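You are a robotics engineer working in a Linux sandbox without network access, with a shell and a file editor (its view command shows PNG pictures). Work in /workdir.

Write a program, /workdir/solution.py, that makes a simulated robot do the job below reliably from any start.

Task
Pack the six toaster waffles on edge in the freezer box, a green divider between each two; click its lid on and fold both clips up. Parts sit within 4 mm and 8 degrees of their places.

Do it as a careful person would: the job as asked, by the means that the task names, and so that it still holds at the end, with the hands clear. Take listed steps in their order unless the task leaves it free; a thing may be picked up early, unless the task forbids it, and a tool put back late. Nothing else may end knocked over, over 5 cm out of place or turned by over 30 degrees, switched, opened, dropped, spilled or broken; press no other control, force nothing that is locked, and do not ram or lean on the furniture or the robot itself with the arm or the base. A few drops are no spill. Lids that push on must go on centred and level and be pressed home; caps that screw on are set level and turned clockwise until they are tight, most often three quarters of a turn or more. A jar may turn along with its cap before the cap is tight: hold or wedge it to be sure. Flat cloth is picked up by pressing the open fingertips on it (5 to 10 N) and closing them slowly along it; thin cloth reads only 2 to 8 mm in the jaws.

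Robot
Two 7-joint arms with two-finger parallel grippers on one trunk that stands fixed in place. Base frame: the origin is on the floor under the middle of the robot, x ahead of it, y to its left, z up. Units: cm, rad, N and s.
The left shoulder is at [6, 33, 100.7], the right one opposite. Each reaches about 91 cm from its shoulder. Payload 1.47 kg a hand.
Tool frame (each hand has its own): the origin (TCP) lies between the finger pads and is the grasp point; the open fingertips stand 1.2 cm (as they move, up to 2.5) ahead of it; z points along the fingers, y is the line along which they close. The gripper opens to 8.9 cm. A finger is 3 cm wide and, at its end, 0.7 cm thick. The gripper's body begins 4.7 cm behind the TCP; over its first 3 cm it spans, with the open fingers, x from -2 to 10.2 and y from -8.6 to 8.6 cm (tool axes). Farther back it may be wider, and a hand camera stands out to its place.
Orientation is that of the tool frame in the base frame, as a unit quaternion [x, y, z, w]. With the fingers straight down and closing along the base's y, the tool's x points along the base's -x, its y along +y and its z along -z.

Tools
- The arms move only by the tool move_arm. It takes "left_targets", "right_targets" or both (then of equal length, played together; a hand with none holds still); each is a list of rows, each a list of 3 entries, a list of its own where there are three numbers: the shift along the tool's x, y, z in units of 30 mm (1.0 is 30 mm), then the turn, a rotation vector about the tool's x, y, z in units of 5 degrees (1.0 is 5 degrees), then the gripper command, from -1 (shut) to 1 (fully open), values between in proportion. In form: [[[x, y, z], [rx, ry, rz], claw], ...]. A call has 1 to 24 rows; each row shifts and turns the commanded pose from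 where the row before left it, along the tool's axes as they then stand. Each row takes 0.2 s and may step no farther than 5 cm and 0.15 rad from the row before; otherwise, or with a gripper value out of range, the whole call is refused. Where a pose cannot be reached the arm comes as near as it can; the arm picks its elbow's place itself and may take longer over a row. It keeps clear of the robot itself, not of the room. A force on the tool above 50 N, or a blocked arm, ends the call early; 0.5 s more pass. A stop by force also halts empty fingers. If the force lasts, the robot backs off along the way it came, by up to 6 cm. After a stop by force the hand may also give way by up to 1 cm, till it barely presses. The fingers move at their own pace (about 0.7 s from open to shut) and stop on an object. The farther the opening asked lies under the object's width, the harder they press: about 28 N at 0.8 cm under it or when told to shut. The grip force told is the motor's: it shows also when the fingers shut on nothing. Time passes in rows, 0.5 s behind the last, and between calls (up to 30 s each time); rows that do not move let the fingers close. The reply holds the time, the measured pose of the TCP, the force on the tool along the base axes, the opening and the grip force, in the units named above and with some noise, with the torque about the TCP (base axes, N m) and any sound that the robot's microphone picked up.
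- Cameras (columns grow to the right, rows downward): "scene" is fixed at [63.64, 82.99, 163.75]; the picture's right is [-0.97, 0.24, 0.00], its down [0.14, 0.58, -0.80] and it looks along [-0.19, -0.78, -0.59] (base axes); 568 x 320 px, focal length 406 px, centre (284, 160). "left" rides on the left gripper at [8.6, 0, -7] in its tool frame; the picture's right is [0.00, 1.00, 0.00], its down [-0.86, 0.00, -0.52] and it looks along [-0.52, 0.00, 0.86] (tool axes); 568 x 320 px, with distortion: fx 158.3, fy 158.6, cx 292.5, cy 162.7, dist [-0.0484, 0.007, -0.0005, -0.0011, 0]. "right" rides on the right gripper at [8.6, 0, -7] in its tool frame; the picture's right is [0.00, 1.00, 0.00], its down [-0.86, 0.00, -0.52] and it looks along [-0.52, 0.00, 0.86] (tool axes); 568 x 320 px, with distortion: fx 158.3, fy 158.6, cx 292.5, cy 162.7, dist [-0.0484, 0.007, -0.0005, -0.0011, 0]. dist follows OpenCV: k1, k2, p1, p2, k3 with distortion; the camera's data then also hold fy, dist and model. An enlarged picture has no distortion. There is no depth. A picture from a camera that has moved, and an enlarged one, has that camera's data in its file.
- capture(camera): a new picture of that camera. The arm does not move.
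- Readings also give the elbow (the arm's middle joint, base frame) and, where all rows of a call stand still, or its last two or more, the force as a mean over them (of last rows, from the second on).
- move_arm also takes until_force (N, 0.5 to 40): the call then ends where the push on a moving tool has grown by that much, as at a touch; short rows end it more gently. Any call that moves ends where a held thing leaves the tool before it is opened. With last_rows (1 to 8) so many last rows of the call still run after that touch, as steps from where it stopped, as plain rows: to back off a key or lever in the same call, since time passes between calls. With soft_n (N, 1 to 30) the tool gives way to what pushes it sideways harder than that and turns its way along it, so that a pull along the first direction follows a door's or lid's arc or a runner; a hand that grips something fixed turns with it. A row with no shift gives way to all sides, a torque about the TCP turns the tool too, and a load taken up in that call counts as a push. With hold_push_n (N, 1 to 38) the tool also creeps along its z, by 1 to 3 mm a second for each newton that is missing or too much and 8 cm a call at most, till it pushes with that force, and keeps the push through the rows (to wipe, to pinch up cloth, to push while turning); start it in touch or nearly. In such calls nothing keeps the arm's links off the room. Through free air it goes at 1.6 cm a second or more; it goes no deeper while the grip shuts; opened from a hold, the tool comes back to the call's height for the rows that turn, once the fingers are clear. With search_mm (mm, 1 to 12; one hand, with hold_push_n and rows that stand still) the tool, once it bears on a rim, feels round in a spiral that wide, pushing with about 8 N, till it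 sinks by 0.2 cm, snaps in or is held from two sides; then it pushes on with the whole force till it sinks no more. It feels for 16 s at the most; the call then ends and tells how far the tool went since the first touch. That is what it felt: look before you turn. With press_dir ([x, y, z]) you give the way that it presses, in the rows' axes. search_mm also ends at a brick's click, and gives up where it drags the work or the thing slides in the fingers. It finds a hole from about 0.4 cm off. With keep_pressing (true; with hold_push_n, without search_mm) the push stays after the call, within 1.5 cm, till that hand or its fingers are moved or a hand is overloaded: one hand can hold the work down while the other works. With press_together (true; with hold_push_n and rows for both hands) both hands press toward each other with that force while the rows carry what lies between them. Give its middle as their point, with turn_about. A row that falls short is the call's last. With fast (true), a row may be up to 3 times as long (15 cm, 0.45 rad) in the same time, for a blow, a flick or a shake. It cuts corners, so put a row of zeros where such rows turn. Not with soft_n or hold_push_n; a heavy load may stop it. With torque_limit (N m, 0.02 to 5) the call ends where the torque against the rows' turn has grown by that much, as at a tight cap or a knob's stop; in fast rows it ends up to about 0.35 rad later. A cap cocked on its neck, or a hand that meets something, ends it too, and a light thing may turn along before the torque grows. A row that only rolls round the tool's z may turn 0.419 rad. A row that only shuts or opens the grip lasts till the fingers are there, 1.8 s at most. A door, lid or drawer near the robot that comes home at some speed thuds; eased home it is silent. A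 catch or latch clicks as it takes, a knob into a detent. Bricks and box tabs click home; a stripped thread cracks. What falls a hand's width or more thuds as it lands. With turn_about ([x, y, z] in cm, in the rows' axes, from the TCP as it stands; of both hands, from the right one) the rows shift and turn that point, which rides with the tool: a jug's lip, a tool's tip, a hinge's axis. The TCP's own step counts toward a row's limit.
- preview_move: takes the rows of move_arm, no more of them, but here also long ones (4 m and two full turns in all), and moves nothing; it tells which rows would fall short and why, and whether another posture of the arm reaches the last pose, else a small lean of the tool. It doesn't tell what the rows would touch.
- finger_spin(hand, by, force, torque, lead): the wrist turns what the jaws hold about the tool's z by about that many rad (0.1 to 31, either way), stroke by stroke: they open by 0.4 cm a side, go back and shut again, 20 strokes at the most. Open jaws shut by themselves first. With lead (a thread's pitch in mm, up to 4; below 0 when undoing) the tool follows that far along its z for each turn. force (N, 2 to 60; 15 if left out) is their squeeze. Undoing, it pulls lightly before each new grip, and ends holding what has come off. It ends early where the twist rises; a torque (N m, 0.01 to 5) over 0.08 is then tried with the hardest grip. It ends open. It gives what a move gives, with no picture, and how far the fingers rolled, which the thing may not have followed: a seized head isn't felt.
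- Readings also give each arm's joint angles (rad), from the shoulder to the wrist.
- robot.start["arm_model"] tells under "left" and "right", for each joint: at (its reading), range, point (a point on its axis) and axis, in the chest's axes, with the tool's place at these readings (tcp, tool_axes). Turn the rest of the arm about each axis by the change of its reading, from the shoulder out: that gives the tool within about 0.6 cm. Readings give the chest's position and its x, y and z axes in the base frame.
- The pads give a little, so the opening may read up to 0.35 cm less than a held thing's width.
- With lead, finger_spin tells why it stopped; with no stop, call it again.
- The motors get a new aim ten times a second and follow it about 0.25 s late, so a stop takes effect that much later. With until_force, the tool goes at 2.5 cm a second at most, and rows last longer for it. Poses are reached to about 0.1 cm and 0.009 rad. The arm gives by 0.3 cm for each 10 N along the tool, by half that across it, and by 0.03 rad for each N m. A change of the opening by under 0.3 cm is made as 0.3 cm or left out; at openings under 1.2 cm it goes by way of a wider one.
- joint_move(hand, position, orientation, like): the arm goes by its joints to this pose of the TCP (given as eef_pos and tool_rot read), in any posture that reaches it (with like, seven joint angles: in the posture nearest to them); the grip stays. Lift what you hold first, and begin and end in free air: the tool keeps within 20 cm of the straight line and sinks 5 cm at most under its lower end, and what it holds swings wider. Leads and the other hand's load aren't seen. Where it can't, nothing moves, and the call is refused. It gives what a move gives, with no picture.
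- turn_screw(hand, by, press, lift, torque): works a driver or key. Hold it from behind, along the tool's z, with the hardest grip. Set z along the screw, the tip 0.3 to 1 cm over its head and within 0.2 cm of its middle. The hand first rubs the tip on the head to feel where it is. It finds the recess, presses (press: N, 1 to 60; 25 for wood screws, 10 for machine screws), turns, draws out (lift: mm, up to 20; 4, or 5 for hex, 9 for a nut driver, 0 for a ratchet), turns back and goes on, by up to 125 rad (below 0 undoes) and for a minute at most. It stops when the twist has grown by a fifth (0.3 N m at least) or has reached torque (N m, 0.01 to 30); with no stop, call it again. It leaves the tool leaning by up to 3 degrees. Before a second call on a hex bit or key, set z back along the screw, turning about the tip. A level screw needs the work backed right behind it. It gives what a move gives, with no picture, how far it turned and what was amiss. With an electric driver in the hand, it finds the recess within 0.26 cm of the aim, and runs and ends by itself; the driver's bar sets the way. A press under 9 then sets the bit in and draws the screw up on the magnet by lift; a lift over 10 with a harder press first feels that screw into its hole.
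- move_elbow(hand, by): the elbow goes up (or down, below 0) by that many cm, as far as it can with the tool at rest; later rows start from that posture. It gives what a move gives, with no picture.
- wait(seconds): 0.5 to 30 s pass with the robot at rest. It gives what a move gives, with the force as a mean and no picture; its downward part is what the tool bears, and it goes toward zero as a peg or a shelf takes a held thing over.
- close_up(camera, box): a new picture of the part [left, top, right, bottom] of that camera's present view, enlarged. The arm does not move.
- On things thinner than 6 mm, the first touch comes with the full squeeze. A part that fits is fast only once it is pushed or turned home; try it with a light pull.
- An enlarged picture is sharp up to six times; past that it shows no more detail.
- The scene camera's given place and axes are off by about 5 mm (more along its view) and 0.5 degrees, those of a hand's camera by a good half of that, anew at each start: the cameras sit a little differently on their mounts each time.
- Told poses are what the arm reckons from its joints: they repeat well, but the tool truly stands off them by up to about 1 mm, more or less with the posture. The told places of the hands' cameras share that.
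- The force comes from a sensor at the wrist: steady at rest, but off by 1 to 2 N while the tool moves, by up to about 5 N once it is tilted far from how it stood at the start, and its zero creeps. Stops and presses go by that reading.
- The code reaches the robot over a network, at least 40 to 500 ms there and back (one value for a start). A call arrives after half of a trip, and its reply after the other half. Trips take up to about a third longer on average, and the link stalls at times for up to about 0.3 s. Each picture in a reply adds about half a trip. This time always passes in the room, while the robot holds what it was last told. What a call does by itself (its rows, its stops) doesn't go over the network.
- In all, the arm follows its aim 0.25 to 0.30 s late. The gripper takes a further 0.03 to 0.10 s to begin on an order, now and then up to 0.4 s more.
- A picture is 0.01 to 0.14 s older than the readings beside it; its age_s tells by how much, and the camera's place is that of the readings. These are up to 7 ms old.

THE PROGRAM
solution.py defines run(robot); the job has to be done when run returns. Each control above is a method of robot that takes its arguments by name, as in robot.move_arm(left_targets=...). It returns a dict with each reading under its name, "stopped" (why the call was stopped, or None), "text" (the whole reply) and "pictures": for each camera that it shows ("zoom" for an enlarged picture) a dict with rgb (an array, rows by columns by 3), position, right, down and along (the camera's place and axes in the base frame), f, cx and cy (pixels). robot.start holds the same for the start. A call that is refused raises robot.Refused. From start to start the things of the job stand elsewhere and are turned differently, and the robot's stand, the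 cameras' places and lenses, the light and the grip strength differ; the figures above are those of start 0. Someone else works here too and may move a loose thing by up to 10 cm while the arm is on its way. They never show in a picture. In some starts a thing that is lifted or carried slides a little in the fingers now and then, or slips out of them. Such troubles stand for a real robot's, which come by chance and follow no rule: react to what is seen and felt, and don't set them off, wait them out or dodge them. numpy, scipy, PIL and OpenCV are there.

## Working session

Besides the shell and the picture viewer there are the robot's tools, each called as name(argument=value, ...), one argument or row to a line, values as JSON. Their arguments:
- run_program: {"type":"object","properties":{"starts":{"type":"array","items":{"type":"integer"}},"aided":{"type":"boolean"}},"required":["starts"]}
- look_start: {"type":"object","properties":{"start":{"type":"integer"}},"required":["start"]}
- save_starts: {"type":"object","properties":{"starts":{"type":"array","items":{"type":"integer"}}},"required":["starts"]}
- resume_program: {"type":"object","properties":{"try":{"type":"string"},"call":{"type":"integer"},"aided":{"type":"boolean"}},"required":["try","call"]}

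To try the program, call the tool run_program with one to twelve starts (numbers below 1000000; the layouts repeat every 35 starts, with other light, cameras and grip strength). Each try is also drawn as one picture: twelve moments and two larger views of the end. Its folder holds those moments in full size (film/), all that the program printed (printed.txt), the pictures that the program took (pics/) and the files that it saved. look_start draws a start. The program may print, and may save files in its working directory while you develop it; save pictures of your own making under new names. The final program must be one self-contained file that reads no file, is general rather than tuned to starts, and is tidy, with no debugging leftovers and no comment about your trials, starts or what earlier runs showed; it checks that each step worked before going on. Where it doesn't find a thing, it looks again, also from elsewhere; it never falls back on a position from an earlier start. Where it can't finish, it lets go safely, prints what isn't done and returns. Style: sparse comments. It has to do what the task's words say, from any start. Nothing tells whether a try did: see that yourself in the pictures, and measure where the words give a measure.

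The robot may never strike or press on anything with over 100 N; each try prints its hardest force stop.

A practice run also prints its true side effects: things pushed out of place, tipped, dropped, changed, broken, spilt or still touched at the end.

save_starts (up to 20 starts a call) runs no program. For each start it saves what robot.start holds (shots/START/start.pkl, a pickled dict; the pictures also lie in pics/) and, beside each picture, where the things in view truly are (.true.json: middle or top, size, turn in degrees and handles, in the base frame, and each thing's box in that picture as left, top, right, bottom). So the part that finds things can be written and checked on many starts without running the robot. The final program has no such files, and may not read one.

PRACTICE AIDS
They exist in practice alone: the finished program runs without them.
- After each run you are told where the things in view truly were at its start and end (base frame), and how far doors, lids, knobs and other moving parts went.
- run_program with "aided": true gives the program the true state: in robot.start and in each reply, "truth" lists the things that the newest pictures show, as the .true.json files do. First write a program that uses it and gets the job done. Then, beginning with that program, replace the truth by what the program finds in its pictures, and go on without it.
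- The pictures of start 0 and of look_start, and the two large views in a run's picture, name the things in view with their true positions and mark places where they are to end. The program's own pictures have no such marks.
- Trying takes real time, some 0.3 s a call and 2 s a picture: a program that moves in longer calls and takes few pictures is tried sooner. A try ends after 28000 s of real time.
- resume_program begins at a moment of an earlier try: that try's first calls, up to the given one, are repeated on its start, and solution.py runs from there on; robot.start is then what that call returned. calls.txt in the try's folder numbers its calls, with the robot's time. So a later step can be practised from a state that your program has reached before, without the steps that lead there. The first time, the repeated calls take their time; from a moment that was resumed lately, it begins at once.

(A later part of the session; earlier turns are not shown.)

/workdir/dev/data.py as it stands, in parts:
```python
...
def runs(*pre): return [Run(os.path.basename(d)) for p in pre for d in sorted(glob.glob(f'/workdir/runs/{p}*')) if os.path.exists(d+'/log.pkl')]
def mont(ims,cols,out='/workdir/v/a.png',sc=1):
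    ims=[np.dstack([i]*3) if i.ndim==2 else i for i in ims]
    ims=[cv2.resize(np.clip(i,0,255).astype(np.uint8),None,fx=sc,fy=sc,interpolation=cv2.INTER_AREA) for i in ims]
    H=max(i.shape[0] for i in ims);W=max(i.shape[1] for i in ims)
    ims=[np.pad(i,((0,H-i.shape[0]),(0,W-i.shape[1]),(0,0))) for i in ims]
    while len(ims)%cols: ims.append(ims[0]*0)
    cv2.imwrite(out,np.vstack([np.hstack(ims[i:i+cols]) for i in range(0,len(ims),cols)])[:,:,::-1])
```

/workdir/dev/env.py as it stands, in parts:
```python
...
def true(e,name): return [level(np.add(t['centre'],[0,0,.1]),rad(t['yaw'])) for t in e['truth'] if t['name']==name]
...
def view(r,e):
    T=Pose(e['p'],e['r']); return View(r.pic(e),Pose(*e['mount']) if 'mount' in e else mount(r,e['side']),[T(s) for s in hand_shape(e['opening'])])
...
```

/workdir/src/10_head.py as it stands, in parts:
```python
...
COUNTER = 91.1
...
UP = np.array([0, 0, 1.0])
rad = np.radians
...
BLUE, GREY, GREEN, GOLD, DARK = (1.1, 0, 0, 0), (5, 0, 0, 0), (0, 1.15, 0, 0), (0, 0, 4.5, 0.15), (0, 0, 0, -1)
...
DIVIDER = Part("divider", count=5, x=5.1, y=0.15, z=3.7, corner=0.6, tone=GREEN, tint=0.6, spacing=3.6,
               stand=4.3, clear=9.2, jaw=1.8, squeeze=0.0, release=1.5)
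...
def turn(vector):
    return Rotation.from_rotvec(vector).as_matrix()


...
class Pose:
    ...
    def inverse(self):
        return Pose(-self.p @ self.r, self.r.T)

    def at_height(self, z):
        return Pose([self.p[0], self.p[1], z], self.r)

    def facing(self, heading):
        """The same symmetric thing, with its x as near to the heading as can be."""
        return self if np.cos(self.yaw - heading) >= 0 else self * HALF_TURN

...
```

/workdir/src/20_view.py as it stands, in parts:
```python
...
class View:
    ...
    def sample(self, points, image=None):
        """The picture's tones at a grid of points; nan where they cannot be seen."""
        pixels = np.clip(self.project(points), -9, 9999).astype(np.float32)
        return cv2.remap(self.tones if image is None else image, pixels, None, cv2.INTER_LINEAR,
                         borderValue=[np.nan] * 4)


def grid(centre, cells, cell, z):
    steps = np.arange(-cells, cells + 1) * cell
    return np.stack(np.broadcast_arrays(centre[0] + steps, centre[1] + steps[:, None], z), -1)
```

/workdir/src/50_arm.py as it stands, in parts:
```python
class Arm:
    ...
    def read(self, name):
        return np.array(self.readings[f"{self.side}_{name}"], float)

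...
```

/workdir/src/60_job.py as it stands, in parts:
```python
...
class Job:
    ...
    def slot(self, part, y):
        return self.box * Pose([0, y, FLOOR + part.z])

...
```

```bash
cd /workdir && cat -n src/60_job.py
```

```text
     1	
     2	
     3	def part_hold(part, lean):
     4	    """The tool's pose on a part that it takes from above by its faces."""
     5	    r = hand_frame(0, rad(lean))
     6	    # Leaning far over a divider, the gripper's body would reach down to the waffles behind it.
     7	    depth = np.interp(lean, (25, 35, 45), (2.6, 1.9, 0.85)) if part is DIVIDER else 2.1 - 1.25 * r[0, 2]
     8	    return Pose([0.9 * r[0, 2], 0, part.z - depth] - 2.45 * r[:, 2], r)
     9	
    10	
    11	def lid_hold(heading, lean, width):
    12	    """The tool's pose on the lid's handle, with the fingertips just clear of its top."""
    13	    r = hand_frame(heading, rad(lean))
    14	    lowest = turn(heading * UP) @ [-FINGER_HALF * max(0, 1 - lean / 45), 0, LID_H + 0.25]
    15	    return Pose(lowest - r @ [-FINGER_HALF, 0, tips_ahead(width)], r)
    16	
    17	
    18	class Pusher:
    19	    """A way for one shut hand to fold the clip on the +x side of a box pose."""
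    20	
    21	    def __init__(self, arm, side, inward, first_lean, last_lean, roll):
    22	        self.arm, self.side, self.inward, self.leans, self.roll = arm, side, inward, (first_lean, last_lean), roll
    23	        self.tip = np.array([FINGER_HALF if inward else -FINGER_HALF, 0, 2.45])
    24	        self.above, self.shut = self.at(10, 7), self.at(6.4, 6.9, 1)
    25	        self.possible = arm.twist(self.shut) < 2.2 and arm.slack(self.above, self.shut) > 1.2
    26	        strain = last_lean - 35 if inward else first_lean + 5 * max(last_lean, 0)
    27	        self.effort = strain + abs(roll) + 25 * arm.twist(self.shut)
    28	        self.forearm = np.linspace(arm.shoulder, self.shut([0, 0, -WRIST_BACK]), 12)[:, :2]
    29	
    30	    def at(self, x, z, progress=0.0):
    31	        r = hand_frame(np.pi * self.inward, rad(np.interp(progress, (0, 1), self.leans)), rad(self.roll))
    32	        return self.side * Pose([x, 0, z] - r @ self.tip, r)
    33	
    34	    def fingertip(self):
    35	        return self.side.inverse()(self.arm.pose(self.tip))
    36	
    37	    def sees_clip_open(self):
    38	        # With the camera on the outer side, the fingers hide the clip till the hand has risen.
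    39	        self.arm.move(self.at(10, 7 if self.inward else 15, 1))
    40	        view = self.arm.look(self.side(block((5, 10), (-4, 4), (3, 8))))
    41	        patch = self.side(block((7.9, 8.3), np.linspace(-1.8, 1.8, 7), [HINGE_H + 0.2]))
    42	        return (view.sample(patch[None]) @ BLUE > 0.25).mean() > 0.3
    43	
    44	
    45	def clip_plan(arms, box):
    46	    """The easiest pair of pushers for the two clips, with the arms well apart."""
    47	    def ways(arm, side):
    48	        leans = ((0, 0, 0), (0, 10, 0), (0, 20, 0), (0, 20, 4), (1, 35, 35), (1, 45, 45), (1, 55, 55))
    49	        rolls = (0, 15, -15, 25, -25, 35, -35, 45, -45)
    50	        pushers = [Pusher(arm, side, inward, first, last - 12 * (abs(roll) > 25 and not inward), roll)
    51	                   for (inward, first, last), roll in itertools.product(leans, rolls)]
    52	        return [pusher for pusher in pushers if pusher.possible]
    53	
    54	    def effort(pair):
    55	        gap = min(np.linalg.norm(a.forearm - b.forearm[-1], axis=1).min() for a, b in (pair, pair[::-1]))
    56	        return pair[0].effort + pair[1].effort + 12 * max(0, 26 - gap)
    57	
    58	    pairs = [pair for side in (box, box * HALF_TURN)
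    59	             for pair in itertools.product(ways(arms[0], side), ways(arms[1], side * HALF_TURN))]
    60	    if not pairs:
    61	        raise Stuck("the clips are out of reach")
    62	    return min(pairs, key=effort)
    63	
    64	
    65	class Job:
    66	    def __init__(self, robot):
    67	        self.robot, self.readings = robot, dict(robot.start, sounds="")
    68	        self.arms = [Arm(robot, side, self.readings) for side in ("left", "right")]
    69	        self.arm = self.box = self.lid = self.way_back = None
    70	        self.stands, self.misses = {}, []
    71	
    72	    def use(self, arm):
    73	        if arm is not self.arm:
    74	            self.arms[arm is self.arms[0]].park()
    75	            self.arm = arm
    76	        if arm.mount is None and self.box:
    77	            arm.calibrate(self.next_to(self.box))
    78	        if arm.is_wound_up():
    79	            arm.park()
    80	
    81	    def next_to(self, pose):
    82	        """The neighbouring place in the row of things that begins with the lid."""
    83	        return pose + (pose.p - self.lid.p) * [1, 1, 0] * 15 / apart(pose, self.lid)
    84	
    85	    def locate(self, name, model, guess, least, hidden=()):
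    86	        """Look for a thing at the guess, then round about it."""
    87	        ring = [guess + 22 * turn(angle * UP)[:, 0] for angle in self.arm.toward(guess) + rad([180, 90, 0, -90])]
    88	        for spot in [guess, *ring]:
    89	            for _ in range(3):
    90	                views = self.arm.survey(spot, hidden)
    91	                found, score = search(views, model, search(views, model, spot, 24)[0], 8, 0.12, 0.2)
    92	                if score > least and agree(found, spot, 3):
    93	                    return found.facing(guess.yaw)
    94	                spot = found
    95	        raise Stuck(f"the {name} cannot be found")
    96	
    97	    def locate_box(self):
    98	        return self.locate("box", box_edges, self.box, 0.4, [self.lid(LID_BULK)])
    99	
   100	    def get_bearings(self):
   101	        views = [View(self.robot.start["pictures"]["scene"])]
   102	        views += [arm.view(self.robot.start["pictures"][arm.side]) for arm in self.arms]
   103	        hint = search(views, lid_edges, Pose([60, 0, COUNTER]), 60, cell=0.6)[0]
   104	        self.arms.sort(key=lambda arm: apart(hint, Pose(arm.shoulder)))
   105	        for aside, arm in itertools.product((0.45, 1.3), self.arms):
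   106	            self.use(arm)
   107	            spot = Pose([55, aside * arm.shoulder[1], COUNTER])
   108	            view = arm.look_at(spot, 34, lean=40)
   109	            self.lid, lid_score = search([view], lid_edges, spot, 46)
   110	            view.hide([self.lid(LID_BULK)])
   111	            box, box_score = search([view], box_edges, spot, 46)
   112	            if box_score > 0.4 and lid_score > 0.6:
   113	                break
   114	        else:
   115	            raise Stuck("the box and its lid cannot be found")
   116	        self.arms.sort(key=lambda arm: apart(self.lid, Pose(arm.shoulder)))
   117	        self.box = box.facing(self.arms[0].toward(box))
   118	        self.use(self.arms[0])
   119	        self.box = self.locate_box()
   120	
   121	    def find_stand(self, part):
   122	        guess = self.next_to(self.stands.get(DIVIDER, self.box)).at_height(COUNTER + part.stand)
   123	        self.stands[part] = self.locate(f"{part.name}s", row_edges(part), guess, 0.35, [self.box(BOX_BULK)])
   124	        return [self.stands[part] * Pose([0, y, 0]) for y in offsets(part, part.spacing)]
   125	
   126	    def take_stock(self, part, count):
   127	        """Where the parts that are still to be packed stand now."""
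   128	        views = self.arm.survey(self.stands[part], [self.box(BOX_BULK)])
   129	        found = itertools.islice(matches(views, part_edges(part), self.stands[part], 21, 0.6, 0.2), count + 3)
   130	        found = [pose for pose, score in found if score > 0.3]
   131	        return sorted(found, key=lambda pose: sum(apart(pose, miss) < 1.5 for miss in self.misses))[:count]
   132	
   133	    def slot(self, part, y):
   134	        return self.box * Pose([0, y, FLOOR + part.z])
   135	
   136	    def next_transfer(self, part, stock, free):
   137	        """Share the parts out among the free places so that all can be reached, and choose the next."""
   138	        def easiest(y, item):
   139	            slot, ways = self.slot(part, y), [(1e3, None, None, item)]
   140	            for arm, lean, turned in itertools.product(self.arms, (15, 25, 35, 45), (0, 1)):
   141	                hold, source = part_hold(part, lean), item.facing(slot.yaw + turned * np.pi)
   142	                above = (source + 4.5 * UP, slot + ENTRY * UP)
   143	                if arm.twist(source * hold) < 2.3 and arm.slack(*[pose * hold for pose in above]) > 1:
   144	                    spread = (apart(source, shoulder) - apart(slot, shoulder)) ** 2 / 1000
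   145	                    effort = lean + 15 * arm.twist(source * hold) + 8 * turned + 50 * (arm is self.arms[1])
   146	                    ways.append((effort - spread, arm, hold, source))
   147	            return min(ways, key=lambda way: way[0])
   148	
   149	        shoulder = Pose(self.arms[0].shoulder)
   150	        ways = [[easiest(y, item) for item in stock] for y in free]
   151	        pairs = zip(*linear_sum_assignment([[way[0] for way in row] for row in ways]))
   152	        pairs = [(ways[i][j][1] is self.arms[0], apart(stock[j], shoulder), i, j) for i, j in pairs if ways[i][j][1]]
   153	        if not pairs:
   154	            raise Stuck(f"no {part.name} stands within reach, and {len(free)} more are needed")
   155	        i, j = min(pairs)[2:]
   156	        del stock[j]
   157	        return (*ways[i][j][1:], free[i])
   158	
   159	    def look_closely(self, part, pose):
   160	        return self.arm.look(pose(block((-6, 6), (-5, 5), (-part.z, part.z))))
   161	
   162	    def sight_part(self, part, pose):
   163	        return pinpoint(self.look_closely(part, pose), part_edges(part), pose, 0.55, PART_PASSES)
   164	
   165	    def approach_box(self, stance):
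   166	        """Bring the tool to this pose over the box, wherever that stands now. Returns a picture from there."""
   167	        for _ in range(4):
   168	            self.arm.travel(self.box * stance, COUNTER + stance.p[2])
   169	            view = self.arm.look(self.box(BOX_SIGHT))
   170	            expected, found = self.box, pinpoint(view, box_edges, self.box, 0.4)
   171	            self.box = found or self.locate_box()
   172	            if found and agree(found, expected, 0.8):
   173	                return view
   174	        raise Stuck("the box cannot be made out")
   175	
   176	    def take_up(self, pose, bulk):
   177	        """Note that the hand has gripped the thing at this pose. Returns the tool's pose on it."""
   178	        hold = pose.inverse() * self.arm.pose
   179	        self.way_back, self.arm.load = self.arm.aim, [hold.inverse()(bulk)]
   180	        return hold
   181	
   182	    def pick(self, part, item, hold):
   183	        """Grip the part where it stands. Returns the tool's pose on it."""
   184	        arm = self.arm
   185	        for _ in range(3):
   186	            arm.travel(item * hold + 4.5 * UP, jaw=part.jaw)
   187	            expected, item = item, self.sight_part(part, item)
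   188	            if not item:
   189	                self.misses.append(expected)
   190	                raise Setback(f"a {part.name} is not where it was")
   191	            if agree(item, expected):
   192	                break
   193	        return self.grasp(part, item, hold)
   194	
   195	    def grasp(self, part, item, hold):
   196	        arm = self.arm
   197	        if arm.move(item * hold + 3.2 * UP, item * hold, until_force=4):
   198	            raise Setback(f"the fingers met something beside a {part.name}")
   199	        if arm.grip(part.squeeze) < part.y:
   200	            raise Setback(f"the fingers missed a {part.name}")
   201	        taken = self.take_up(item, block((-1, 1), (-1, 1), (-1, 1)) * [part.x, part.y, part.z])
   202	        arm.move(arm.aim + 3.5 * UP, step=1)
   203	        return Pose(taken.p * [1, 0, 1], hold.r)
   204	
   205	    def carry(self, part, hold, y):
   206	        """Bring the part over its place. Returns the tool's pose on it as seen there."""
   207	        view = self.approach_box(hold + [0, y, part.clear + part.z])
   208	        if self.arm.slack(self.slot(part, y) * hold + ENTRY * UP) < 0.4:
   209	            raise Setback(f"the {part.name}'s place is out of reach with this grip")
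   210	        play = np.array([part is DIVIDER, 1, 0, 0, 0, 0])
   211	        seen, share = fit(view, part_edges(part), self.arm.pose * hold.inverse(), play, PART_PASSES)
   212	        return seen.inverse() * self.arm.pose if share > 0.5 else hold
   213	
   214	    def lead_in(self, hold, slot):
   215	        """Dip the divider's near corner into its slot, slide it up to the wall, then swing the far one down."""
   216	        def cornered(x, height, tilt):
   217	            corner = Pose([-DIVIDER.x, 0, -DIVIDER.z])
   218	            swung = Pose([x, 0, BOX_H - FLOOR + height], turn([0, -rad(tilt), 0]))
   219	            return slot * corner * swung * corner.inverse() * hold
   220	
   221	        arm, depth = self.arm, -0.6
   222	        arm.move(cornered(0.45, 2, 7))
   223	        if arm.move(cornered(0.45, depth, 7), step=0.25, until_force=3):
   224	            depth += arm.pose.p[2] - cornered(0.45, depth, 7).p[2] + 0.6
   225	            arm.move(cornered(0.45, depth, 7))
   226	        swing = [cornered(-0.06, depth, 7)] * 2 + [cornered(-0.06, depth, 0), cornered(-0.03, depth - 0.6, 0)]
   227	        return not arm.move(*swing, step=0.2, until_force=5)
   228	
   229	    def insert(self, part, hold, y):
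   230	        """Lower the part into its place, far enough to be let go."""
   231	        for nudge in NUDGES:
   232	            hold = self.carry(part, hold, y)
   233	            slot = self.slot(part, y) * Pose([*nudge, 0])
   234	            if part is WAFFLE:
   235	                self.arm.move(slot * hold + ENTRY * UP)
   236	            elif not self.lead_in(hold, slot):
   237	                continue
   238	            self.arm.move(slot * hold + 0.1 * UP, step=1, until_force=4)
   239	            if self.arm.pose.p[2] - (slot * hold).p[2] < 3:
   240	                return
   241	        raise Setback(f"a {part.name} would not go in")
   242	
   243	    def put_back(self, jaw):
   244	        """Set what the hand holds down where it was taken."""
   245	        self.arm.travel(self.way_back + 8 * UP, self.way_back.p[2] + 11.5)
   246	        self.arm.move(self.way_back, step=1, until_force=4)
   247	        self.let_go(jaw)
   248	
   249	    def let_go(self, jaw):
   250	        self.way_back, self.arm.load = None, []
   251	        self.arm.grip(jaw)
   252	        self.arm.move(self.arm.aim + 4.5 * UP, step=2)
   253	
   254	    def is_seated(self, part, hold, y):
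   255	        slot = self.slot(part, y)
   256	        above = slot * hold + 4.5 * UP
   257	        self.arm.travel(above, above.p[2] + min(apart(above, self.arm.aim), 4))
   258	        crown = self.look_closely(part, slot).sample(slot(grid((1, 0), 7, 0.08, part.z)))
   259	        return (crown @ part.tone > part.tint).mean() > 0.1
   260	
   261	    def retrieve(self, y, home):
   262	        """Take a divider that has fallen askew into the box back to its holder."""
   263	        slot, lies = self.slot(DIVIDER, y), []
   264	        views = self.arm.survey(slot)
   265	        for tilt in (0, 27, 36, 45, -27, -36, -45):
   266	            r = turn([0, -rad(tilt), 0])
   267	            model, guess = turned_edges(part_edges(DIVIDER), r), slot + WEDGED * bool(tilt) * UP
   268	            pose, score = search(views, model, guess, 2.2, 0.1, 0.15)
   269	            lies.append((score, tilt, pose * Pose(r=r)))
   270	        score, tilt, pose = max(lies)
   271	        if score > 0.35 and (tilt or not agree(pose, slot)):
   272	            hold = part_hold(DIVIDER, np.clip(20 - tilt, 10, 45))
   273	            self.arm.travel(pose * hold + 6 * UP, jaw=DIVIDER.jaw)
   274	            self.grasp(DIVIDER, pose, hold)
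   275	            self.arm.move(self.arm.aim + 6 * UP)
   276	            self.way_back = home.facing(slot.yaw) * hold + 0.6 * UP
   277	            self.put_back(DIVIDER.release)
   278	
   279	    def pack(self, part):
   280	        self.use(self.arms[0])
   281	        stock, free = self.find_stand(part), offsets(part, PITCH)
   282	        for _ in range(part.count + 8):
   283	            if len(stock) < len(free):
   284	                stock = self.take_stock(part, len(free))
   285	            arm, hold, item, y = self.next_transfer(part, stock, free)
   286	            try:
   287	                self.use(arm)
   288	                self.insert(part, self.pick(part, item, hold), y)
   289	                self.let_go(part.release)
   290	            except Setback as setback:
   291	                self.recover(setback, part.release)
   292	                if not isinstance(setback, Slip) or apart(arm.pose, self.slot(part, y)) > 6:
   293	                    continue
   294	                if part is DIVIDER:
   295	                    self.retrieve(y, item)
   296	            if self.is_seated(part, hold, y):
   297	                free.remove(y)
   298	            if not free:
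   299	                return
   300	        raise Stuck(f"{len(free)} {part.name}s would not go in")
   301	
   302	    def recover(self, setback, jaw):
   303	        """Free the hand after a setback."""
   304	        for _ in range(3):
   305	            print("Trying again:", setback)
   306	            try:
   307	                if self.way_back and not isinstance(setback, Slip):
   308	                    return self.put_back(jaw)
   309	                return self.let_go(max(jaw, self.arm.jaw))
   310	            except Setback as another:
   311	                setback = another
   312	                self.arm.park()
   313	        raise Stuck(str(setback))
   314	
   315	    def lid_way(self):
   316	        """The easiest grip on the handle that reaches both the lid and the box."""
   317	        arm, ways = self.arm, []
   318	        for lean, quarter, box in itertools.product(range(10, 61, 10), range(4), (self.box, self.box * HALF_TURN)):
   319	            width = 2 * (HANDLE_X if quarter % 2 else HANDLE_Y)
   320	            hold = lid_hold(quarter * np.pi / 2, lean, width)
   321	            if arm.slack(self.lid * hold + 3 * UP, box * hold + 11 * UP) > 1:
   322	                ways.append((lean + 4.6 * width + 10 * (arm.twist(box * hold) + arm.twist(self.lid * hold)), hold, width, box))
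   323	        if not ways:
   324	            raise Stuck("the lid is out of reach")
   325	        return min(ways, key=lambda way: way[0])[1:]
   326	
   327	    def sight_lid(self, pose):
   328	        return pinpoint(self.arm.look(pose(LID_BULK * [1.25, 1.15, 1])), lid_edges, pose, 0.55)
   329	
   330	    def pick_lid(self, hold, width):
   331	        arm = self.arm
   332	        arm.travel(self.lid * hold + 3 * UP, jaw=min(width + 2.4, FULL_OPEN))
   333	        lid = self.sight_lid(self.lid)
   334	        if not lid:
   335	            raise Setback("the lid is not where it was")
   336	        if arm.move(lid * hold + 2.6 * UP, lid * hold, until_force=4):
   337	            raise Setback("the fingers met something beside the handle")
   338	        if abs(arm.grip(width - 1.2) - width) > 0.6:
   339	            raise Setback("the fingers missed the handle")
   340	        self.lid = self.sight_lid(lid) or lid
   341	        return self.take_up(self.lid, LID_BULK)
   342	
   343	    def lid_is_home(self):
   344	        return self.readings["sounds"].rfind("snap") > self.readings["sounds"].rfind("pop")
   345	
   346	    def press_lid(self):
   347	        arm, rest = self.arm, self.arm.aim
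   348	        while not self.lid_is_home() and arm.read("force")[2] < 38 and rest.p[2] - arm.aim.p[2] < 6:
   349	            arm.move(arm.aim + -0.35 * UP, step=0.2, pressing=True)
   350	        arm.move(arm.pose, pressing=True)
   351	        return self.lid_is_home()
   352	
   353	    def set_lid_on(self, hold):
   354	        arm, height = self.arm, (self.box * hold).p[2] + 12
   355	        beside = self.box.facing(arm.toward(self.box)) * Pose([-15, 0, 0])
   356	        arm.travel((beside.facing(self.box.yaw) * hold).at_height(height), height)
   357	        box = pinpoint(arm.look(self.box(BOX_SIGHT), map(arm.pose, arm.load)), full_box_edges, self.box, 0.4)
   358	        if not (box and agree(box, self.box, 0.8)):
   359	            raise Setback("the box is not where it was")
   360	        arm.travel((self.box * hold).at_height(height), height)
   361	        for x, y in ((0, 0), (0, 0), (0.25, 0), (-0.25, 0), (0, 0.25), (0, -0.25)):
   362	            held = arm.pose * hold.inverse()
   363	            seen, share = fit(arm.look(held(LID_BULK * [1.25, 1.15, 1])), lid_edges, held, HANGING, (1.2, 0.5, 0.22))
   364	            if share > 0.4 and np.linalg.norm(seen(LID_BULK) - held(LID_BULK), axis=1).max() > 0.6:
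   365	                hold = seen.inverse() * arm.pose
   366	            goal = self.box * Pose([x, y, LID_SEAT]) * hold
   367	            arm.move(goal + 4.8 * UP)
   368	            if not arm.move(goal + 0.8 * UP, step=1, until_force=4):
   369	                arm.move(goal + -0.6 * UP, step=0.2, until_force=4)
   370	            if arm.pose.p[2] - goal.p[2] < 0.6 and self.press_lid():
   371	                return True
   372	            arm.move(goal + 4.8 * UP, step=1)
   373	        return False
   374	
   375	    def close_lid(self):
   376	        self.use(self.arms[0])
   377	        for attempt in range(5):
   378	            if attempt:
   379	                self.lid = self.locate("lid", lid_edges, self.lid, 0.65)
   380	            hold, width, self.box = self.lid_way()
   381	            jaw = min(width + 2.4, FULL_OPEN)
   382	            expected, self.arm.jaw = self.box, jaw
   383	            if apart(self.lid, self.box) > 5:
   384	                self.approach_box(Pose(19 * UP, hand_frame(hand_heading(hold.r), rad(25))))
   385	            if not agree(self.box, expected, 1):
   386	                continue
   387	            try:
   388	                if self.set_lid_on(self.pick_lid(hold, width)):
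   389	                    self.let_go(jaw)
   390	                    return
   391	                self.put_back(jaw)
   392	            except Setback as setback:
   393	                if isinstance(setback, Slip):
   394	                    fallen = self.arm.pose * hold.inverse()
   395	                    self.lid = level(fallen.p, fallen.yaw).at_height(COUNTER + LID_SEAT * (apart(fallen, self.box) < 5))
   396	                self.recover(setback, jaw)
   397	        raise Stuck("the lid would not click on")
   398	
   399	    def locate_closed_box(self):
   400	        lid = self.box + LID_SEAT * UP
   401	        self.lid = self.sight_lid(lid) or self.locate("closed box", lid_edges, lid, 0.65)
   402	        self.box = self.lid.at_height(COUNTER)
   403	
   404	    def press_lid_again(self):
   405	        handle = self.lid * self.lid_way()[0]
   406	        self.arm.travel(handle + 4 * UP, COUNTER + 20, jaw=0)
   407	        if self.arm.move(handle, step=0.3, until_force=4):
   408	            self.press_lid()
   409	        self.arm.move(handle + 4 * UP)
   410	
   411	    def fold(self, plan):
   412	        """Swing both clips up at once, so that the box cannot slide away from either hand."""
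   413	        paths = {}
   414	        for pusher in plan:
   415	            pusher.arm.travel(pusher.above + 7 * UP, COUNTER + 18, jaw=0)
   416	            pusher.arm.move(pusher.above, pusher.at(9.7, 4.2), until_force=4)
   417	            if pusher.fingertip()[2] > 7:
   418	                raise Setback("a hand met something above its clip")
   419	            low = np.clip(pusher.fingertip()[2] + 0.05, 4.2, 4.9)
   420	            paths[pusher.arm] = [pusher.at(x, low + (6.8 - low) * rise, rise) for x, rise in FOLD]
   421	        stopped = drive(paths)
   422	        if stopped:
   423	            raise Setback(stopped)
   424	
   425	    def squeeze(self, plan):
   426	        """Press both clips home at once, so that each hand backs the other. Returns whether both took."""
   427	        rests = [pusher.arm.aim for pusher in plan]
   428	        for _ in range(30):
   429	            drive({p.arm: [p.arm.aim + (0.4 * (rest.p[2] - p.arm.pose.p[2]) * UP - 0.13 * p.side.r[:, 0])]
   430	                   for p, rest in zip(plan, rests)})
   431	            force = max(np.linalg.norm(p.arm.read("force")) for p in plan)
   432	            clicks = self.readings["sounds"].count("click")
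   433	            if clicks >= 2 or force > 40 or not self.lid_is_home():
   434	                break
   435	        # Two clicks at once sound as one; then the width between the fingertips tells.
   436	        shut = clicks >= 2 or (clicks == 1 and sum(p.fingertip()[0] for p in plan) + 0.016 * force < SHUT_WIDTH)
   437	        drive({p.arm: [Pose((p.arm.aim.p + rest.p) / 2, rest.r), rest, rest + 3 * p.side.r[:, 0]]
   438	               for p, rest in zip(plan, rests)})
   439	        return shut and not any(pusher.sees_clip_open() for pusher in plan)
   440	
   441	    def shut_clips(self):
   442	        for _ in range(3):
   443	            self.locate_closed_box()
   444	            if not self.lid_is_home():
   445	                self.press_lid_again()
   446	            plan, shut = clip_plan(self.arms, self.box), False
   447	            try:
   448	                self.fold(plan)
   449	                shut = self.squeeze(plan)
   450	            except Setback as setback:
   451	                print("Trying again:", setback)
   452	            self.arms[1].park()
   453	            self.arm.travel(self.arm.aim.at_height(COUNTER + 18))
   454	            self.arm.look_at(self.box, 31)
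   455	            if shut and self.lid_is_home():
   456	                return
   457	        raise Stuck("the clips would not catch")
   458	
   459	    def withdraw(self):
   460	        if self.way_back:
   461	            with suppress(Setback):
   462	                self.put_back(min(self.arm.read("opening") + 1, FULL_OPEN))
   463	        for arm in self.arms[::-1]:
   464	            with suppress(Setback):
   465	                arm.park()
   466	
   467	
   468	def run(robot):
   469	    job = Job(robot)
   470	    steps = [("finding the box", job.get_bearings), ("packing the dividers", lambda: job.pack(DIVIDER)),
   471	             ("packing the waffles", lambda: job.pack(WAFFLE)), ("clicking the lid on", job.close_lid),
   472	             ("folding the clips up", job.shut_clips)]
   473	    try:
   474	        while steps:
   475	            steps[0][1]()
   476	            del steps[0]
   477	        print("Done: the box is packed, its lid is on and both clips are up.")
   478	    except (Setback, Stuck, robot.Refused) as trouble:
   479	        print(f"Stopped: {trouble}. Not done: {', '.join(name for name, _ in steps)}.")
   480	    job.withdraw()
```

```bash
cd /workdir && cat dev/t_hull.py && echo ------ && cat dev/x_drops.py && echo ------ && cat dev/mk.sh dev/hooks.py dev/env.py dev/data.py dev/t_drop.py
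```

```text
exec(open('/workdir/dev/env.py').read())
import re
ims=[]
UPRIGHT=Pose(r=turn([np.pi/2,0,0]))
def lie(views,slot):
    cells,cell=40,.25
    def hull(y):
        points=(slot*Pose([0,y,0])*UPRIGHT)(grid((0,3),cells,cell,0))
        return np.nan_to_num(np.fmin.reduce([v.sample(points)@GREEN for v in views]))*(points[...,2]>COUNTER)
    best=[]
    for y in np.arange(-1.5,1.6,.15):
        h=np.float32(np.clip(hull(y),0,.8)-.4)
        for tilt in range(-75,105,4):
            k=np.float32((abs(grid((0,0),26,cell,0)@turn(rad(tilt)*UP))<=[DIVIDER.x,DIVIDER.z+.2,0]).all(-1))
            _,s,_,at=cv2.minMaxLoc(cv2.matchTemplate(h,k/k.sum()/.4,cv2.TM_CCORR))
            best.append((s,y,tilt,(at[0]+26-cells)*cell,(at[1]+26-cells)*cell+3+4.1))
    b=max(best); ims.append(cv2.resize(hull(b[1])[::-1]*220,None,fx=2,fy=2)); return b
for r in runs(*sys.argv[1:]):
    L=open(r.dir+'/log.txt').read().split('\n'); print(r.name)
    for i,l in enumerate(L):
        if not l.startswith('# DROP'): continue
        j=next(k for k in range(i,len(L)) if L[k].startswith('# retrieve'))
        K=[int(m.split()[-1]) for m in L[i:j] if ' pic ' in m][:3]
        E=[[e for e in r.log if e.get('note') and e['pic']==k][0] for k in K]; e=E[0]
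        b=true(e,'freezer box')[0].at_height(COUNTER).facing(-.7); y=float(L[j].split()[3])
        D=[(b.inverse()(np.add(t['centre'],[0,0,.1])),t) for t in e['truth'] if t['name']=='divider']
        p,t=min(D,key=lambda d:np.hypot(d[0][0],d[0][1]-y))
        s,yy,tilt,x,z=lie([view(r,e) for e in E],b*Pose([0,y,4.1]))
        print('  true',(p-[0,y,0]).round(1),t.get('tilt'),' seen',np.array([x,yy,z]).round(1),tilt,'score %.2f'%s)
mont(ims,7)
------

def experiment(robot):
    rng = np.random.default_rng(int(abs(robot.start['left_eef_pos'][0]) * 100))
    done = []
    lead_in, fold, move = Job.lead_in, Job.fold, Arm.move
    def lead_in2(self, hold, slot):
        y = round(self.box.inverse()(slot.p)[1] / PITCH)
        if y in done: return lead_in(self, hold, slot)
        done.append(y); h = [-.6, .3, 1, 2, None][len(done) - 1]
        if h is not None:
            corner = Pose([-DIVIDER.x, 0, -DIVIDER.z])
            at = lambda h: slot * corner * Pose([.45, 0, BOX_H - FLOOR + h], turn([0, -rad(7), 0])) * corner.inverse() * hold
            self.arm.move(at(2)); self.arm.move(at(h), step=.25, until_force=3)
        self.arm.grip(1.0); robot.note('DROP', h)
        raise Slip(f'DROP {h}')
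    def move2(self, *goals, **k):
        if self.load and k.get('step') == 1 and k.get('until_force') and 'lid' in done and 'dropped' not in done:
            done.append('dropped'); move(self, goals[0] + rng.uniform(1, 3.5) * UP); self.grip(min(self.jaw + 2.2, 8.9)); raise Slip('DROP lid')
        return move(self, *goals, **k)
    def fold2(self, plan):
        for p in plan: p.arm.travel(p.above, COUNTER + 18, jaw=0)
        for p in plan: print('open?', p.inward, p.leans, p.roll, p.sees_clip_open())
        fold(self, plan)
    Job.lead_in, Job.fold, Arm.move = lead_in2, fold2, move2
    job = Job(robot)
    try:
        job.get_bearings(); job.pack(DIVIDER); done.append('lid'); job.close_lid(); job.shut_clips(); print('Done')
    except (Stuck, Setback) as e: print('Stopped', e)
    job.withdraw()
------
#!/bin/sh
# dev/mk.sh [extra.py]: dev build with Spy; dev/mk.sh final: the plain program
cd /workdir
if [ "$1" = final ]; then cat src/*.py > solution.py; else cat src/*.py dev/spy.py dev/hooks.py $1 > solution.py; fi
python -m py_compile solution.py && wc -l solution.py

_run = run
def run(robot):
    import traceback
    spy = Spy(robot); G = globals()
    def show(x):
        if isinstance(x, Pose): return '<%.2f %.2f %.2f y%.1f t%.1f>' % (*x.p, np.degrees(x.yaw), np.degrees(np.arccos(np.clip(abs(x.r[2, 2]), 0, 1))))
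        if isinstance(x, Part): return x.name
        if isinstance(x, Arm): return x.side
        if isinstance(x, Pusher): return f'{x.arm.side} in{x.inward} {x.leans} r{x.roll}'
        if isinstance(x, View): return 'V'
        if isinstance(x, (float, np.floating)): return '%.2f' % x
        if isinstance(x, (list, tuple)): return '(' + ' '.join(map(show, x)) + ')'
        if isinstance(x, (np.ndarray, Job)): return ''
        if callable(x): return x.__qualname__.split('.')[0]
        return str(x)
    def hook(owner, name):
        f = G[name] if owner is None else getattr(owner, name)
        def g(*a, **k):
            try: out = f(*a, **k)
            except Exception as e: spy.note(name, show(a), 'RAISED', repr(e)[:150]); raise
            if name == 'look':
                s = a[0]; m = s.mount or Pose(); st = [x.name for x in traceback.extract_stack() if x.name not in ('g', '<listcomp>', '<lambda>')]
                spy.log.append(dict(note=st[-1], stack=st[-5:], pic=spy.npic-1, truth=spy.truth, side=s.side, p=s.pose.p, r=s.pose.r, opening=float(s.read('opening')), mount=(m.p, m.r)))
            else: spy.note(name, show(a), '->', show(out))
            return out
        G.__setitem__(name, g) if owner is None else setattr(owner, name, g)
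    for n in ('search', 'fit', 'mount_error', 'clip_plan'): hook(None, n)
    hook(Arm, 'look')
    for n in list(vars(Job)):
        if callable(getattr(Job, n)) and not n.startswith('_') and n not in ('slot', 'use', 'lid_is_home'): hook(Job, n)
    try: G.get('experiment', _run)(spy)
    finally: spy.close()
import sys,time,warnings; sys.path.insert(0,'/workdir/dev')
from data import *
for f in sorted(glob.glob('/workdir/src/[1-4]*.py')): exec(compile(open(f).read(),f,'exec'))
MF='/workdir/dev/%s.pkl'%os.environ.get('M','mounts')
MOUNTS=pickle.load(open(MF,'rb')) if os.path.exists(MF) else {}
def true(e,name): return [level(np.add(t['centre'],[0,0,.1]),rad(t['yaw'])) for t in e['truth'] if t['name']==name]
def mount(r,side):
    if (r.name,side) not in MOUNTS:
        N=r.notes('calib',side=side)
        if not N: return None
        N=r.notes('overview',side=side)[:1]+N
        m=mount_error([View(r.pic(e)) for e in N],[Pose(e['p'],e['r']) for e in N])
        MOUNTS[r.name,side]=(m.p,m.r); pickle.dump(MOUNTS,open(MF,'wb'))
    return Pose(*MOUNTS[r.name,side])
def view(r,e):
    T=Pose(e['p'],e['r']); return View(r.pic(e),Pose(*e['mount']) if 'mount' in e else mount(r,e['side']),[T(s) for s in hand_shape(e['opening'])])
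def draw(v,model,pose,S=1,width=.25):
    im=cv2.resize((255*(v.rgb/255)**.7).astype(np.uint8),None,fx=S,fy=S,interpolation=cv2.INTER_CUBIC)
    rows=model(pose.inverse()(v.pose.p)); f,p=trace(v,rows,pose,width)
    for pts,c in((rows[:,:3],(255,0,0)),(p[f],(0,255,255))):
        for q in (v.project(pose(pts))+.5)*S-.5: cv2.circle(im,tuple(np.clip(np.round(q),-99,9999).astype(int)),1,c,-1)
    return im
import pickle,glob,json,cv2,numpy as np,os
np.set_printoptions(precision=2,suppress=True,linewidth=200)
def pic(f):
    d=json.load(open(f[:-4]+'.json')); d['rgb']=cv2.imread(f)[:,:,::-1].copy(); return d
class Run:
    def __init__(s,name):
        s.name=name; s.dir=f'/workdir/runs/{name}'; s.log=pickle.load(open(s.dir+'/log.pkl','rb'))
        s.files=[f for f in sorted(glob.glob(s.dir+'/pics/*.png'),key=lambda f:(int(f.split('/')[-1].split('_')[0]),f)) if not f.split('/')[-1].startswith('000_')]
    def notes(s,*tags,side=None): return [e for e in s.log if e.get('note') in tags and side in (None,e.get('side'))]
    def pic(s,e): return pic(s.files[e if isinstance(e,int) else e['pic']])
    def first(s,cam): return pic(f'{s.dir}/pics/000_{cam}.png')
def runs(*pre): return [Run(os.path.basename(d)) for p in pre for d in sorted(glob.glob(f'/workdir/runs/{p}*')) if os.path.exists(d+'/log.pkl')]
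def mont(ims,cols,out='/workdir/v/a.png',sc=1):
    ims=[np.dstack([i]*3) if i.ndim==2 else i for i in ims]
    ims=[cv2.resize(np.clip(i,0,255).astype(np.uint8),None,fx=sc,fy=sc,interpolation=cv2.INTER_AREA) for i in ims]
    H=max(i.shape[0] for i in ims);W=max(i.shape[1] for i in ims)
    ims=[np.pad(i,((0,H-i.shape[0]),(0,W-i.shape[1]),(0,0))) for i in ims]
    while len(ims)%cols: ims.append(ims[0]*0)
    cv2.imwrite(out,np.vstack([np.hstack(ims[i:i+cols]) for i in range(0,len(ims),cols)])[:,:,::-1])
exec(open('/workdir/dev/env.py').read())
import re
for r in runs(*sys.argv[1:]):
    L=open(r.dir+'/log.txt').read().split('\n'); print(r.name)
    for i,l in enumerate(L):
        if not l.startswith('# DROP'): continue
        j=next(k for k in range(i,len(L)) if L[k].startswith('# retrieve'))
        k=[int(m.split()[-1]) for m in L[i:j] if ' pic ' in m][0]
        e=[e for e in r.log if e.get('note') and e['pic']==k][0]
        b=true(e,'freezer box')[0].at_height(COUNTER).facing(-.7); y=float(L[j].split()[3])
        D=[(b.inverse()(np.add(t['centre'],[0,0,.1])),t) for t in e['truth'] if t['name']=='divider']
        p,t=min(D,key=lambda d:np.hypot(d[0][0],d[0][1]-y))
        print('  h',l[7:].ljust(4),'pic',k,'y',y,'at',(p-[0,y,0]).round(1),'tilt',t.get('tilt'),t.get('foot_top_z'),'|',*[m.split()[-1][1:-1] for m in L[i:j] if m.startswith('# search')],'|',*[m.split()[1]+('!' if 'RAISED' in m else '') for m in L[i:j+1] if m.startswith(('# grasp','# put_back','# retr'))])
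```

```bash
cd /workdir && python dev/t_hull.py 024 2>&1 | tail -40; cat dev/spy.py dev/sum.py; ls; ls runs 2>/dev/null | tail -20
```

```text
024_start2008
  true [-0.5  0.   8.7] 16  seen [-0.5 -0.2  8.8] 17 score 0.74
  true [-0.7  0.   5.5] 90  seen [-0.5 -0.3  5.8] 89 score 0.66
  true [-0.1  0.   8.4] 37  seen [ 1.  -0.5  5.4] 89 score 1.00
  true [-0.2 -0.7  8.4] 35  seen [ 0.5 -0.2  5.6] -75 score 0.95
024_start2015
  true [0.8 0.  7.6] 42  seen [0.2 0.1 7.6] 41 score 0.20
  true [-0.8 -0.   5.5] 90  seen [-0.8 -0.   6.4] 89 score 0.07
  true [ 0.6 -0.1  7.6] 38  seen [ 0.5 -0.   8.1] 37 score 0.47
  true [0.5 0.1 7.6] 38  seen [0.2 0.1 8.1] 37 score 0.32
024_start2016
  true [0.5 0.  5.5] 90  seen [0.2 0.1 5.6] 89 score 0.97
  true [-0.5  0.   8.7] 17  seen [-0.5  0.1  8.8] 17 score 0.97
  true [-0.4 -0.1  8.9] 10  seen [-0.2 -0.   9.1] 13 score 0.97
024_start2030
  true [-0.2  0.   5.5] 90  seen [-0.2  0.1  5.8] 89 score 0.90
  true [0.6 0.  7.6] 40  seen [ 0.5 -0.   8.1] 41 score 0.85
  true [0.5 0.  7.6] 39  seen [ 0.2 -0.   7.8] 37 score 0.90
  true [0.1 0.3 0.5] 90  seen [0.8 1.5 5.1] 89 score 1.00
  true [-0.   0.   4.4] 0  seen [0.  0.3 5.1] 89 score 0.86
024_start2034
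  true [0.5 0.  7.6] 38  seen [0.5 0.1 7.6] 37 score 0.88
  true [ 0.  -0.1  4.1] 0  seen [ 0.  -0.2  4.8] 1 score 0.38
  true [-0.5 -0.1  8.8] 13  seen [-0.5 -0.   9.1] 13 score 0.91
  true [0.5 0.  7.6] 39  seen [ 0.5 -0.   8.1] 37 score 0.83
  true [0.  3.  4.1] 0  seen [0.  1.5 7.4] -7 score 0.95


import pickle, time
np.set_printoptions(precision=2, suppress=True, linewidth=200)
class Spy:
    """Logs every call to log.txt and log.pkl."""
    def __init__(s, robot):
        s.r = robot; s.start = robot.start; s.Refused = robot.Refused; s.log = []; s.n = 0; s.npic = 0
        s.truth = robot.start.get('truth'); s.f = open('log.txt', 'w'); s.last = robot.start
    def note(s, *a, **data):
        s.f.write('# ' + ' '.join(str(x) for x in a) + '\n'); s.f.flush()
        if data: s.log.append(dict(note=a[0], pic=s.npic-1, truth=s.truth, **data))
    def close(s):
        pickle.dump(s.log, open('log.pkl', 'wb')); s.f.close()
    def __getattr__(s, name):
        def call(**kw):
            rep = getattr(s.r, name)(**kw); s.n += 1
            if rep.get('pictures'):
                s.truth = rep.get('truth'); s.npic += 1
                s.f.write(f"{s.n} {name} {kw} pic {s.npic-1}\n")
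            elif 'time_s' in rep:
                s.last = rep
                for h in ('left', 'right'):
                    if h+'_targets' in kw or kw.get('hand') == h:
                        s.f.write(f"{s.n} t{rep['time_s']} {name[:5]} {h[0]} n{len(kw.get(h+'_targets',[]))} p{rep[h+'_eef_pos']} F{rep[h+'_force']} o{rep[h+'_opening']}/{rep[h+'_grip_force']} q{np.round(rep[h+'_joint angles'],1).tolist()} {rep.get('heard') or ''} {'STOP '+rep['stopped'][8:110] if rep['stopped'] else ''}\n")
            else: s.f.write(f"{s.n} {name} {rep['text'][:300]}\n")
            s.log.append(dict(call=name, n=s.n, pic=s.npic-1 if rep.get('pictures') else None, kw={k: v for k, v in kw.items() if 'targets' not in k}, rep={k: v for k, v in rep.items() if k not in ('pictures', 'text')}))
            return rep
        return call
import sys,glob,re
for p in sys.argv[1:]:
  for d in sorted(glob.glob(f'/workdir/runs/{p}*')):
    out='';n=0
    for l in open(d+'/log.txt'):
        w=l.split()
        if w and w[0]=='#':
            bad='RAISED' in l
            if w[1]=='carry': n+=1
            elif w[1]=='insert': out+=str(n)+('x' if bad else ''); n=0
            elif w[1]=='pick' and bad: out+='P'
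            elif w[1]=='is_seated' and 'False' in l: out+='s'
            elif w[1]=='take_stock': out+='T'
            elif w[1]=='locate_box': out+='B'
            elif w[1]=='pack': out+='|'
            elif w[1]=='pick_lid': out+='L'+'x'*bad
            elif w[1]=='press_lid': out+='p' if 'True' in l else 'q'
            elif w[1]=='squeeze': out+=' C' if 'True' in l else ' c'
        elif len(w)>2:
            if w[2]=='joint': out+='J'
            if 'left the tool' in l: out+='!'
            for s in ('thud','pop','click'):
                if re.search(r'\] .*'+s,l) and not out.endswith(f'({s}{w[0]})'): out+=f'({s}{w[0]})'
    print(d.split('/')[-1].ljust(15),out)
__pycache__
dev
pics
runs
shots
solution.py
src
start0
v
022_start2015
022_start2016
022_start2018
022_start2020
022_start2021
022_start2022
022_start2023
022_start2024
022_start2025
022_start2026
022_start2028
023_start2029
023_start2030
023_start2031
023_start2034
024_start2008
024_start2015
024_start2016
024_start2030
024_start2034
```

```bash
cd /workdir && cat > dev/t_hull2.py <<'E'
exec(open('/workdir/dev/env.py').read())
import re
ims=[]
TH=float(os.environ.get('TH',.3)); ZC=float(os.environ.get('ZC',3.9))
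def askew_divider(views, slot):
    cells, half, cell, lies = 40, 26, 0.25, []
    for y in np.linspace(-0.6, 0.6, 7):
        points = grid((0, 3), cells, cell, y)[..., [0, 2, 1]]
        above = np.float32(points[..., 2] > ZC)
        green = above * (np.fmin.reduce([view.sample(slot(points)) @ GREEN for view in views]) > TH)
        for tilt in range(-75, 105, 3):
            plate = np.float32((abs(grid((0, 0), half, cell, 0) @ turn(rad(tilt) * UP)) <= [DIVIDER.x, DIVIDER.z + 0.2, 0]).all(-1))
            both, area = (cv2.matchTemplate(image, plate, cv2.TM_CCORR) for image in (green, above))
            _, score, _, at = cv2.minMaxLoc(both / np.maximum(area + green.sum() - both, 200))
            lies.append((score, tilt, tuple(points[at[1] + half, at[0] + half]), green))
    b=max(lies,key=lambda l:l[0]); ims.append(cv2.resize(b[3][::-1]*220,None,fx=2,fy=2)); return b[:3]
for r in runs(*sys.argv[1:]):
    L=open(r.dir+'/log.txt').read().split('\n'); print(r.name)
    for i,l in enumerate(L):
        if not l.startswith('# DROP'): continue
        j=next(k for k in range(i,len(L)) if L[k].startswith('# retrieve'))
        K=[int(m.split()[-1]) for m in L[i:j] if ' pic ' in m][:3]
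        E=[[e for e in r.log if e.get('note') and e['pic']==k][0] for k in K]; e=E[0]
        b=true(e,'freezer box')[0].at_height(COUNTER).facing(-.7); y=float(L[j].split()[3])
        D=[(b.inverse()(np.add(t['centre'],[0,0,.1])),t) for t in e['truth'] if t['name']=='divider']
        p,t=min(D,key=lambda d:np.hypot(d[0][0],d[0][1]-y))
        t0=time.time(); s,tilt,at=askew_divider([view(r,e) for e in E],b*Pose([0,y,4.1]))
        print('  true',(p-[0,y,0]).round(1),t.get('tilt'),' seen',np.add(at,[0,0,4.1]).round(1),tilt,'score %.2f'%s,'others',[(round(d[0][1]-y,1),d[1].get('tilt')) for d in D if d[1] is not t and np.hypot(*d[0][:2])<10],'%.1fs'%(time.time()-t0))
mont(ims,7)
E
rm -f v/a.png; python dev/t_hull2.py 024
```

```text
024_start2008
  true [-0.5  0.   8.7] 16  seen [-0.5 -0.2  8.8] 15 score 0.94 others [] 0.4s
  true [-0.7  0.   5.5] 90  seen [-0.8 -0.2  6.1] 84 score 0.87 others [(np.float64(3.0), 16)] 0.4s
  true [-0.1  0.   8.4] 37  seen [ 0.  -0.4  8.6] 39 score 0.95 others [(np.float64(6.1), 17), (np.float64(-0.8), 105)] 0.4s
  true [-0.2 -0.7  8.4] 35  seen [ 0.5 -0.6  9.8] 48 score 0.78 others [(np.float64(9.2), 17), (np.float64(2.2), 104)] 0.4s
024_start2015
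  true [0.8 0.  7.6] 42  seen [0.8 0.  6.4] -66 score 0.64 others [] 0.4s
  true [-0.8 -0.   5.5] 90  seen [-2.8 -0.2  4.8] 57 score 0.72 others [(np.float64(3.1), 0)] 0.4s
  true [ 0.6 -0.1  7.6] 38  seen [0.2 0.  8.1] 39 score 0.93 others [(np.float64(6.2), 0), (np.float64(3.1), 90)] 0.4s
  true [0.5 0.1 7.6] 38  seen [0.2 0.2 8.1] 39 score 0.82 others [(np.float64(9.3), 0), (np.float64(6.8), 90), (np.float64(3.1), 0)] 0.4s
024_start2016
  true [0.5 0.  5.5] 90  seen [ 1.  -0.2  7.6] 96 score 0.86 others [] 0.4s
  true [-0.5  0.   8.7] 17  seen [-0.2  0.4 10.6] 45 score 0.81 others [(np.float64(3.0), 90)] 0.4s
  true [-0.4 -0.1  8.9] 10  seen [ 0.8 -0.6 10.6] -75 score 0.82 others [(np.float64(6.1), 90), (np.float64(3.1), 28)] 0.4s
024_start2030
  true [-0.2  0.   5.5] 90  seen [-0.2  0.   6.6] 87 score 0.87 others [] 0.4s
  true [0.6 0.  7.6] 40  seen [0.2 0.  8.4] 39 score 0.91 others [(np.float64(3.1), 90)] 0.4s
  true [0.5 0.  7.6] 39  seen [0.2 0.  8.4] 39 score 0.89 others [(np.float64(6.2), 90), (np.float64(3.1), 90)] 0.4s
  true [0.1 0.3 0.5] 90  seen [0.5 0.2 9.6] -51 score 0.87 others [(np.float64(9.4), 90), (np.float64(2.4), 0), (np.float64(-0.2), 71)] 0.4s
  true [-0.   0.   4.4] 0  seen [0.  0.4 5.4] 90 score 0.79 others [(np.float64(12.5), 90), (np.float64(3.5), 90), (np.float64(5.5), 0), (np.float64(2.4), 42)] 0.4s
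024_start2034
  true [0.5 0.  7.6] 38  seen [0.5 0.2 7.8] 36 score 0.97 others [] 0.4s
  true [ 0.  -0.1  4.1] 0  seen [0.8 0.2 4.6] 87 score 0.70 others [(np.float64(3.0), 0)] 0.4s
  true [-0.5 -0.1  8.8] 13  seen [-0.5 -0.2  8.8] 12 score 0.96 others [(np.float64(6.1), 0), (np.float64(3.0), 0)] 0.4s
  true [0.5 0.  7.6] 39  seen [0.5 0.  8.1] 39 score 0.94 others [(np.float64(9.3), 0), (np.float64(6.2), 0), (np.float64(3.3), 12)] 0.4s
  true [0.  3.  4.1] 0  seen [0.  0.6 6.4] 3 score 0.89 others [(np.float64(12.3), 0), (np.float64(9.2), 0), (np.float64(6.1), 0), (np.float64(3.7), 90)] 0.4s
```

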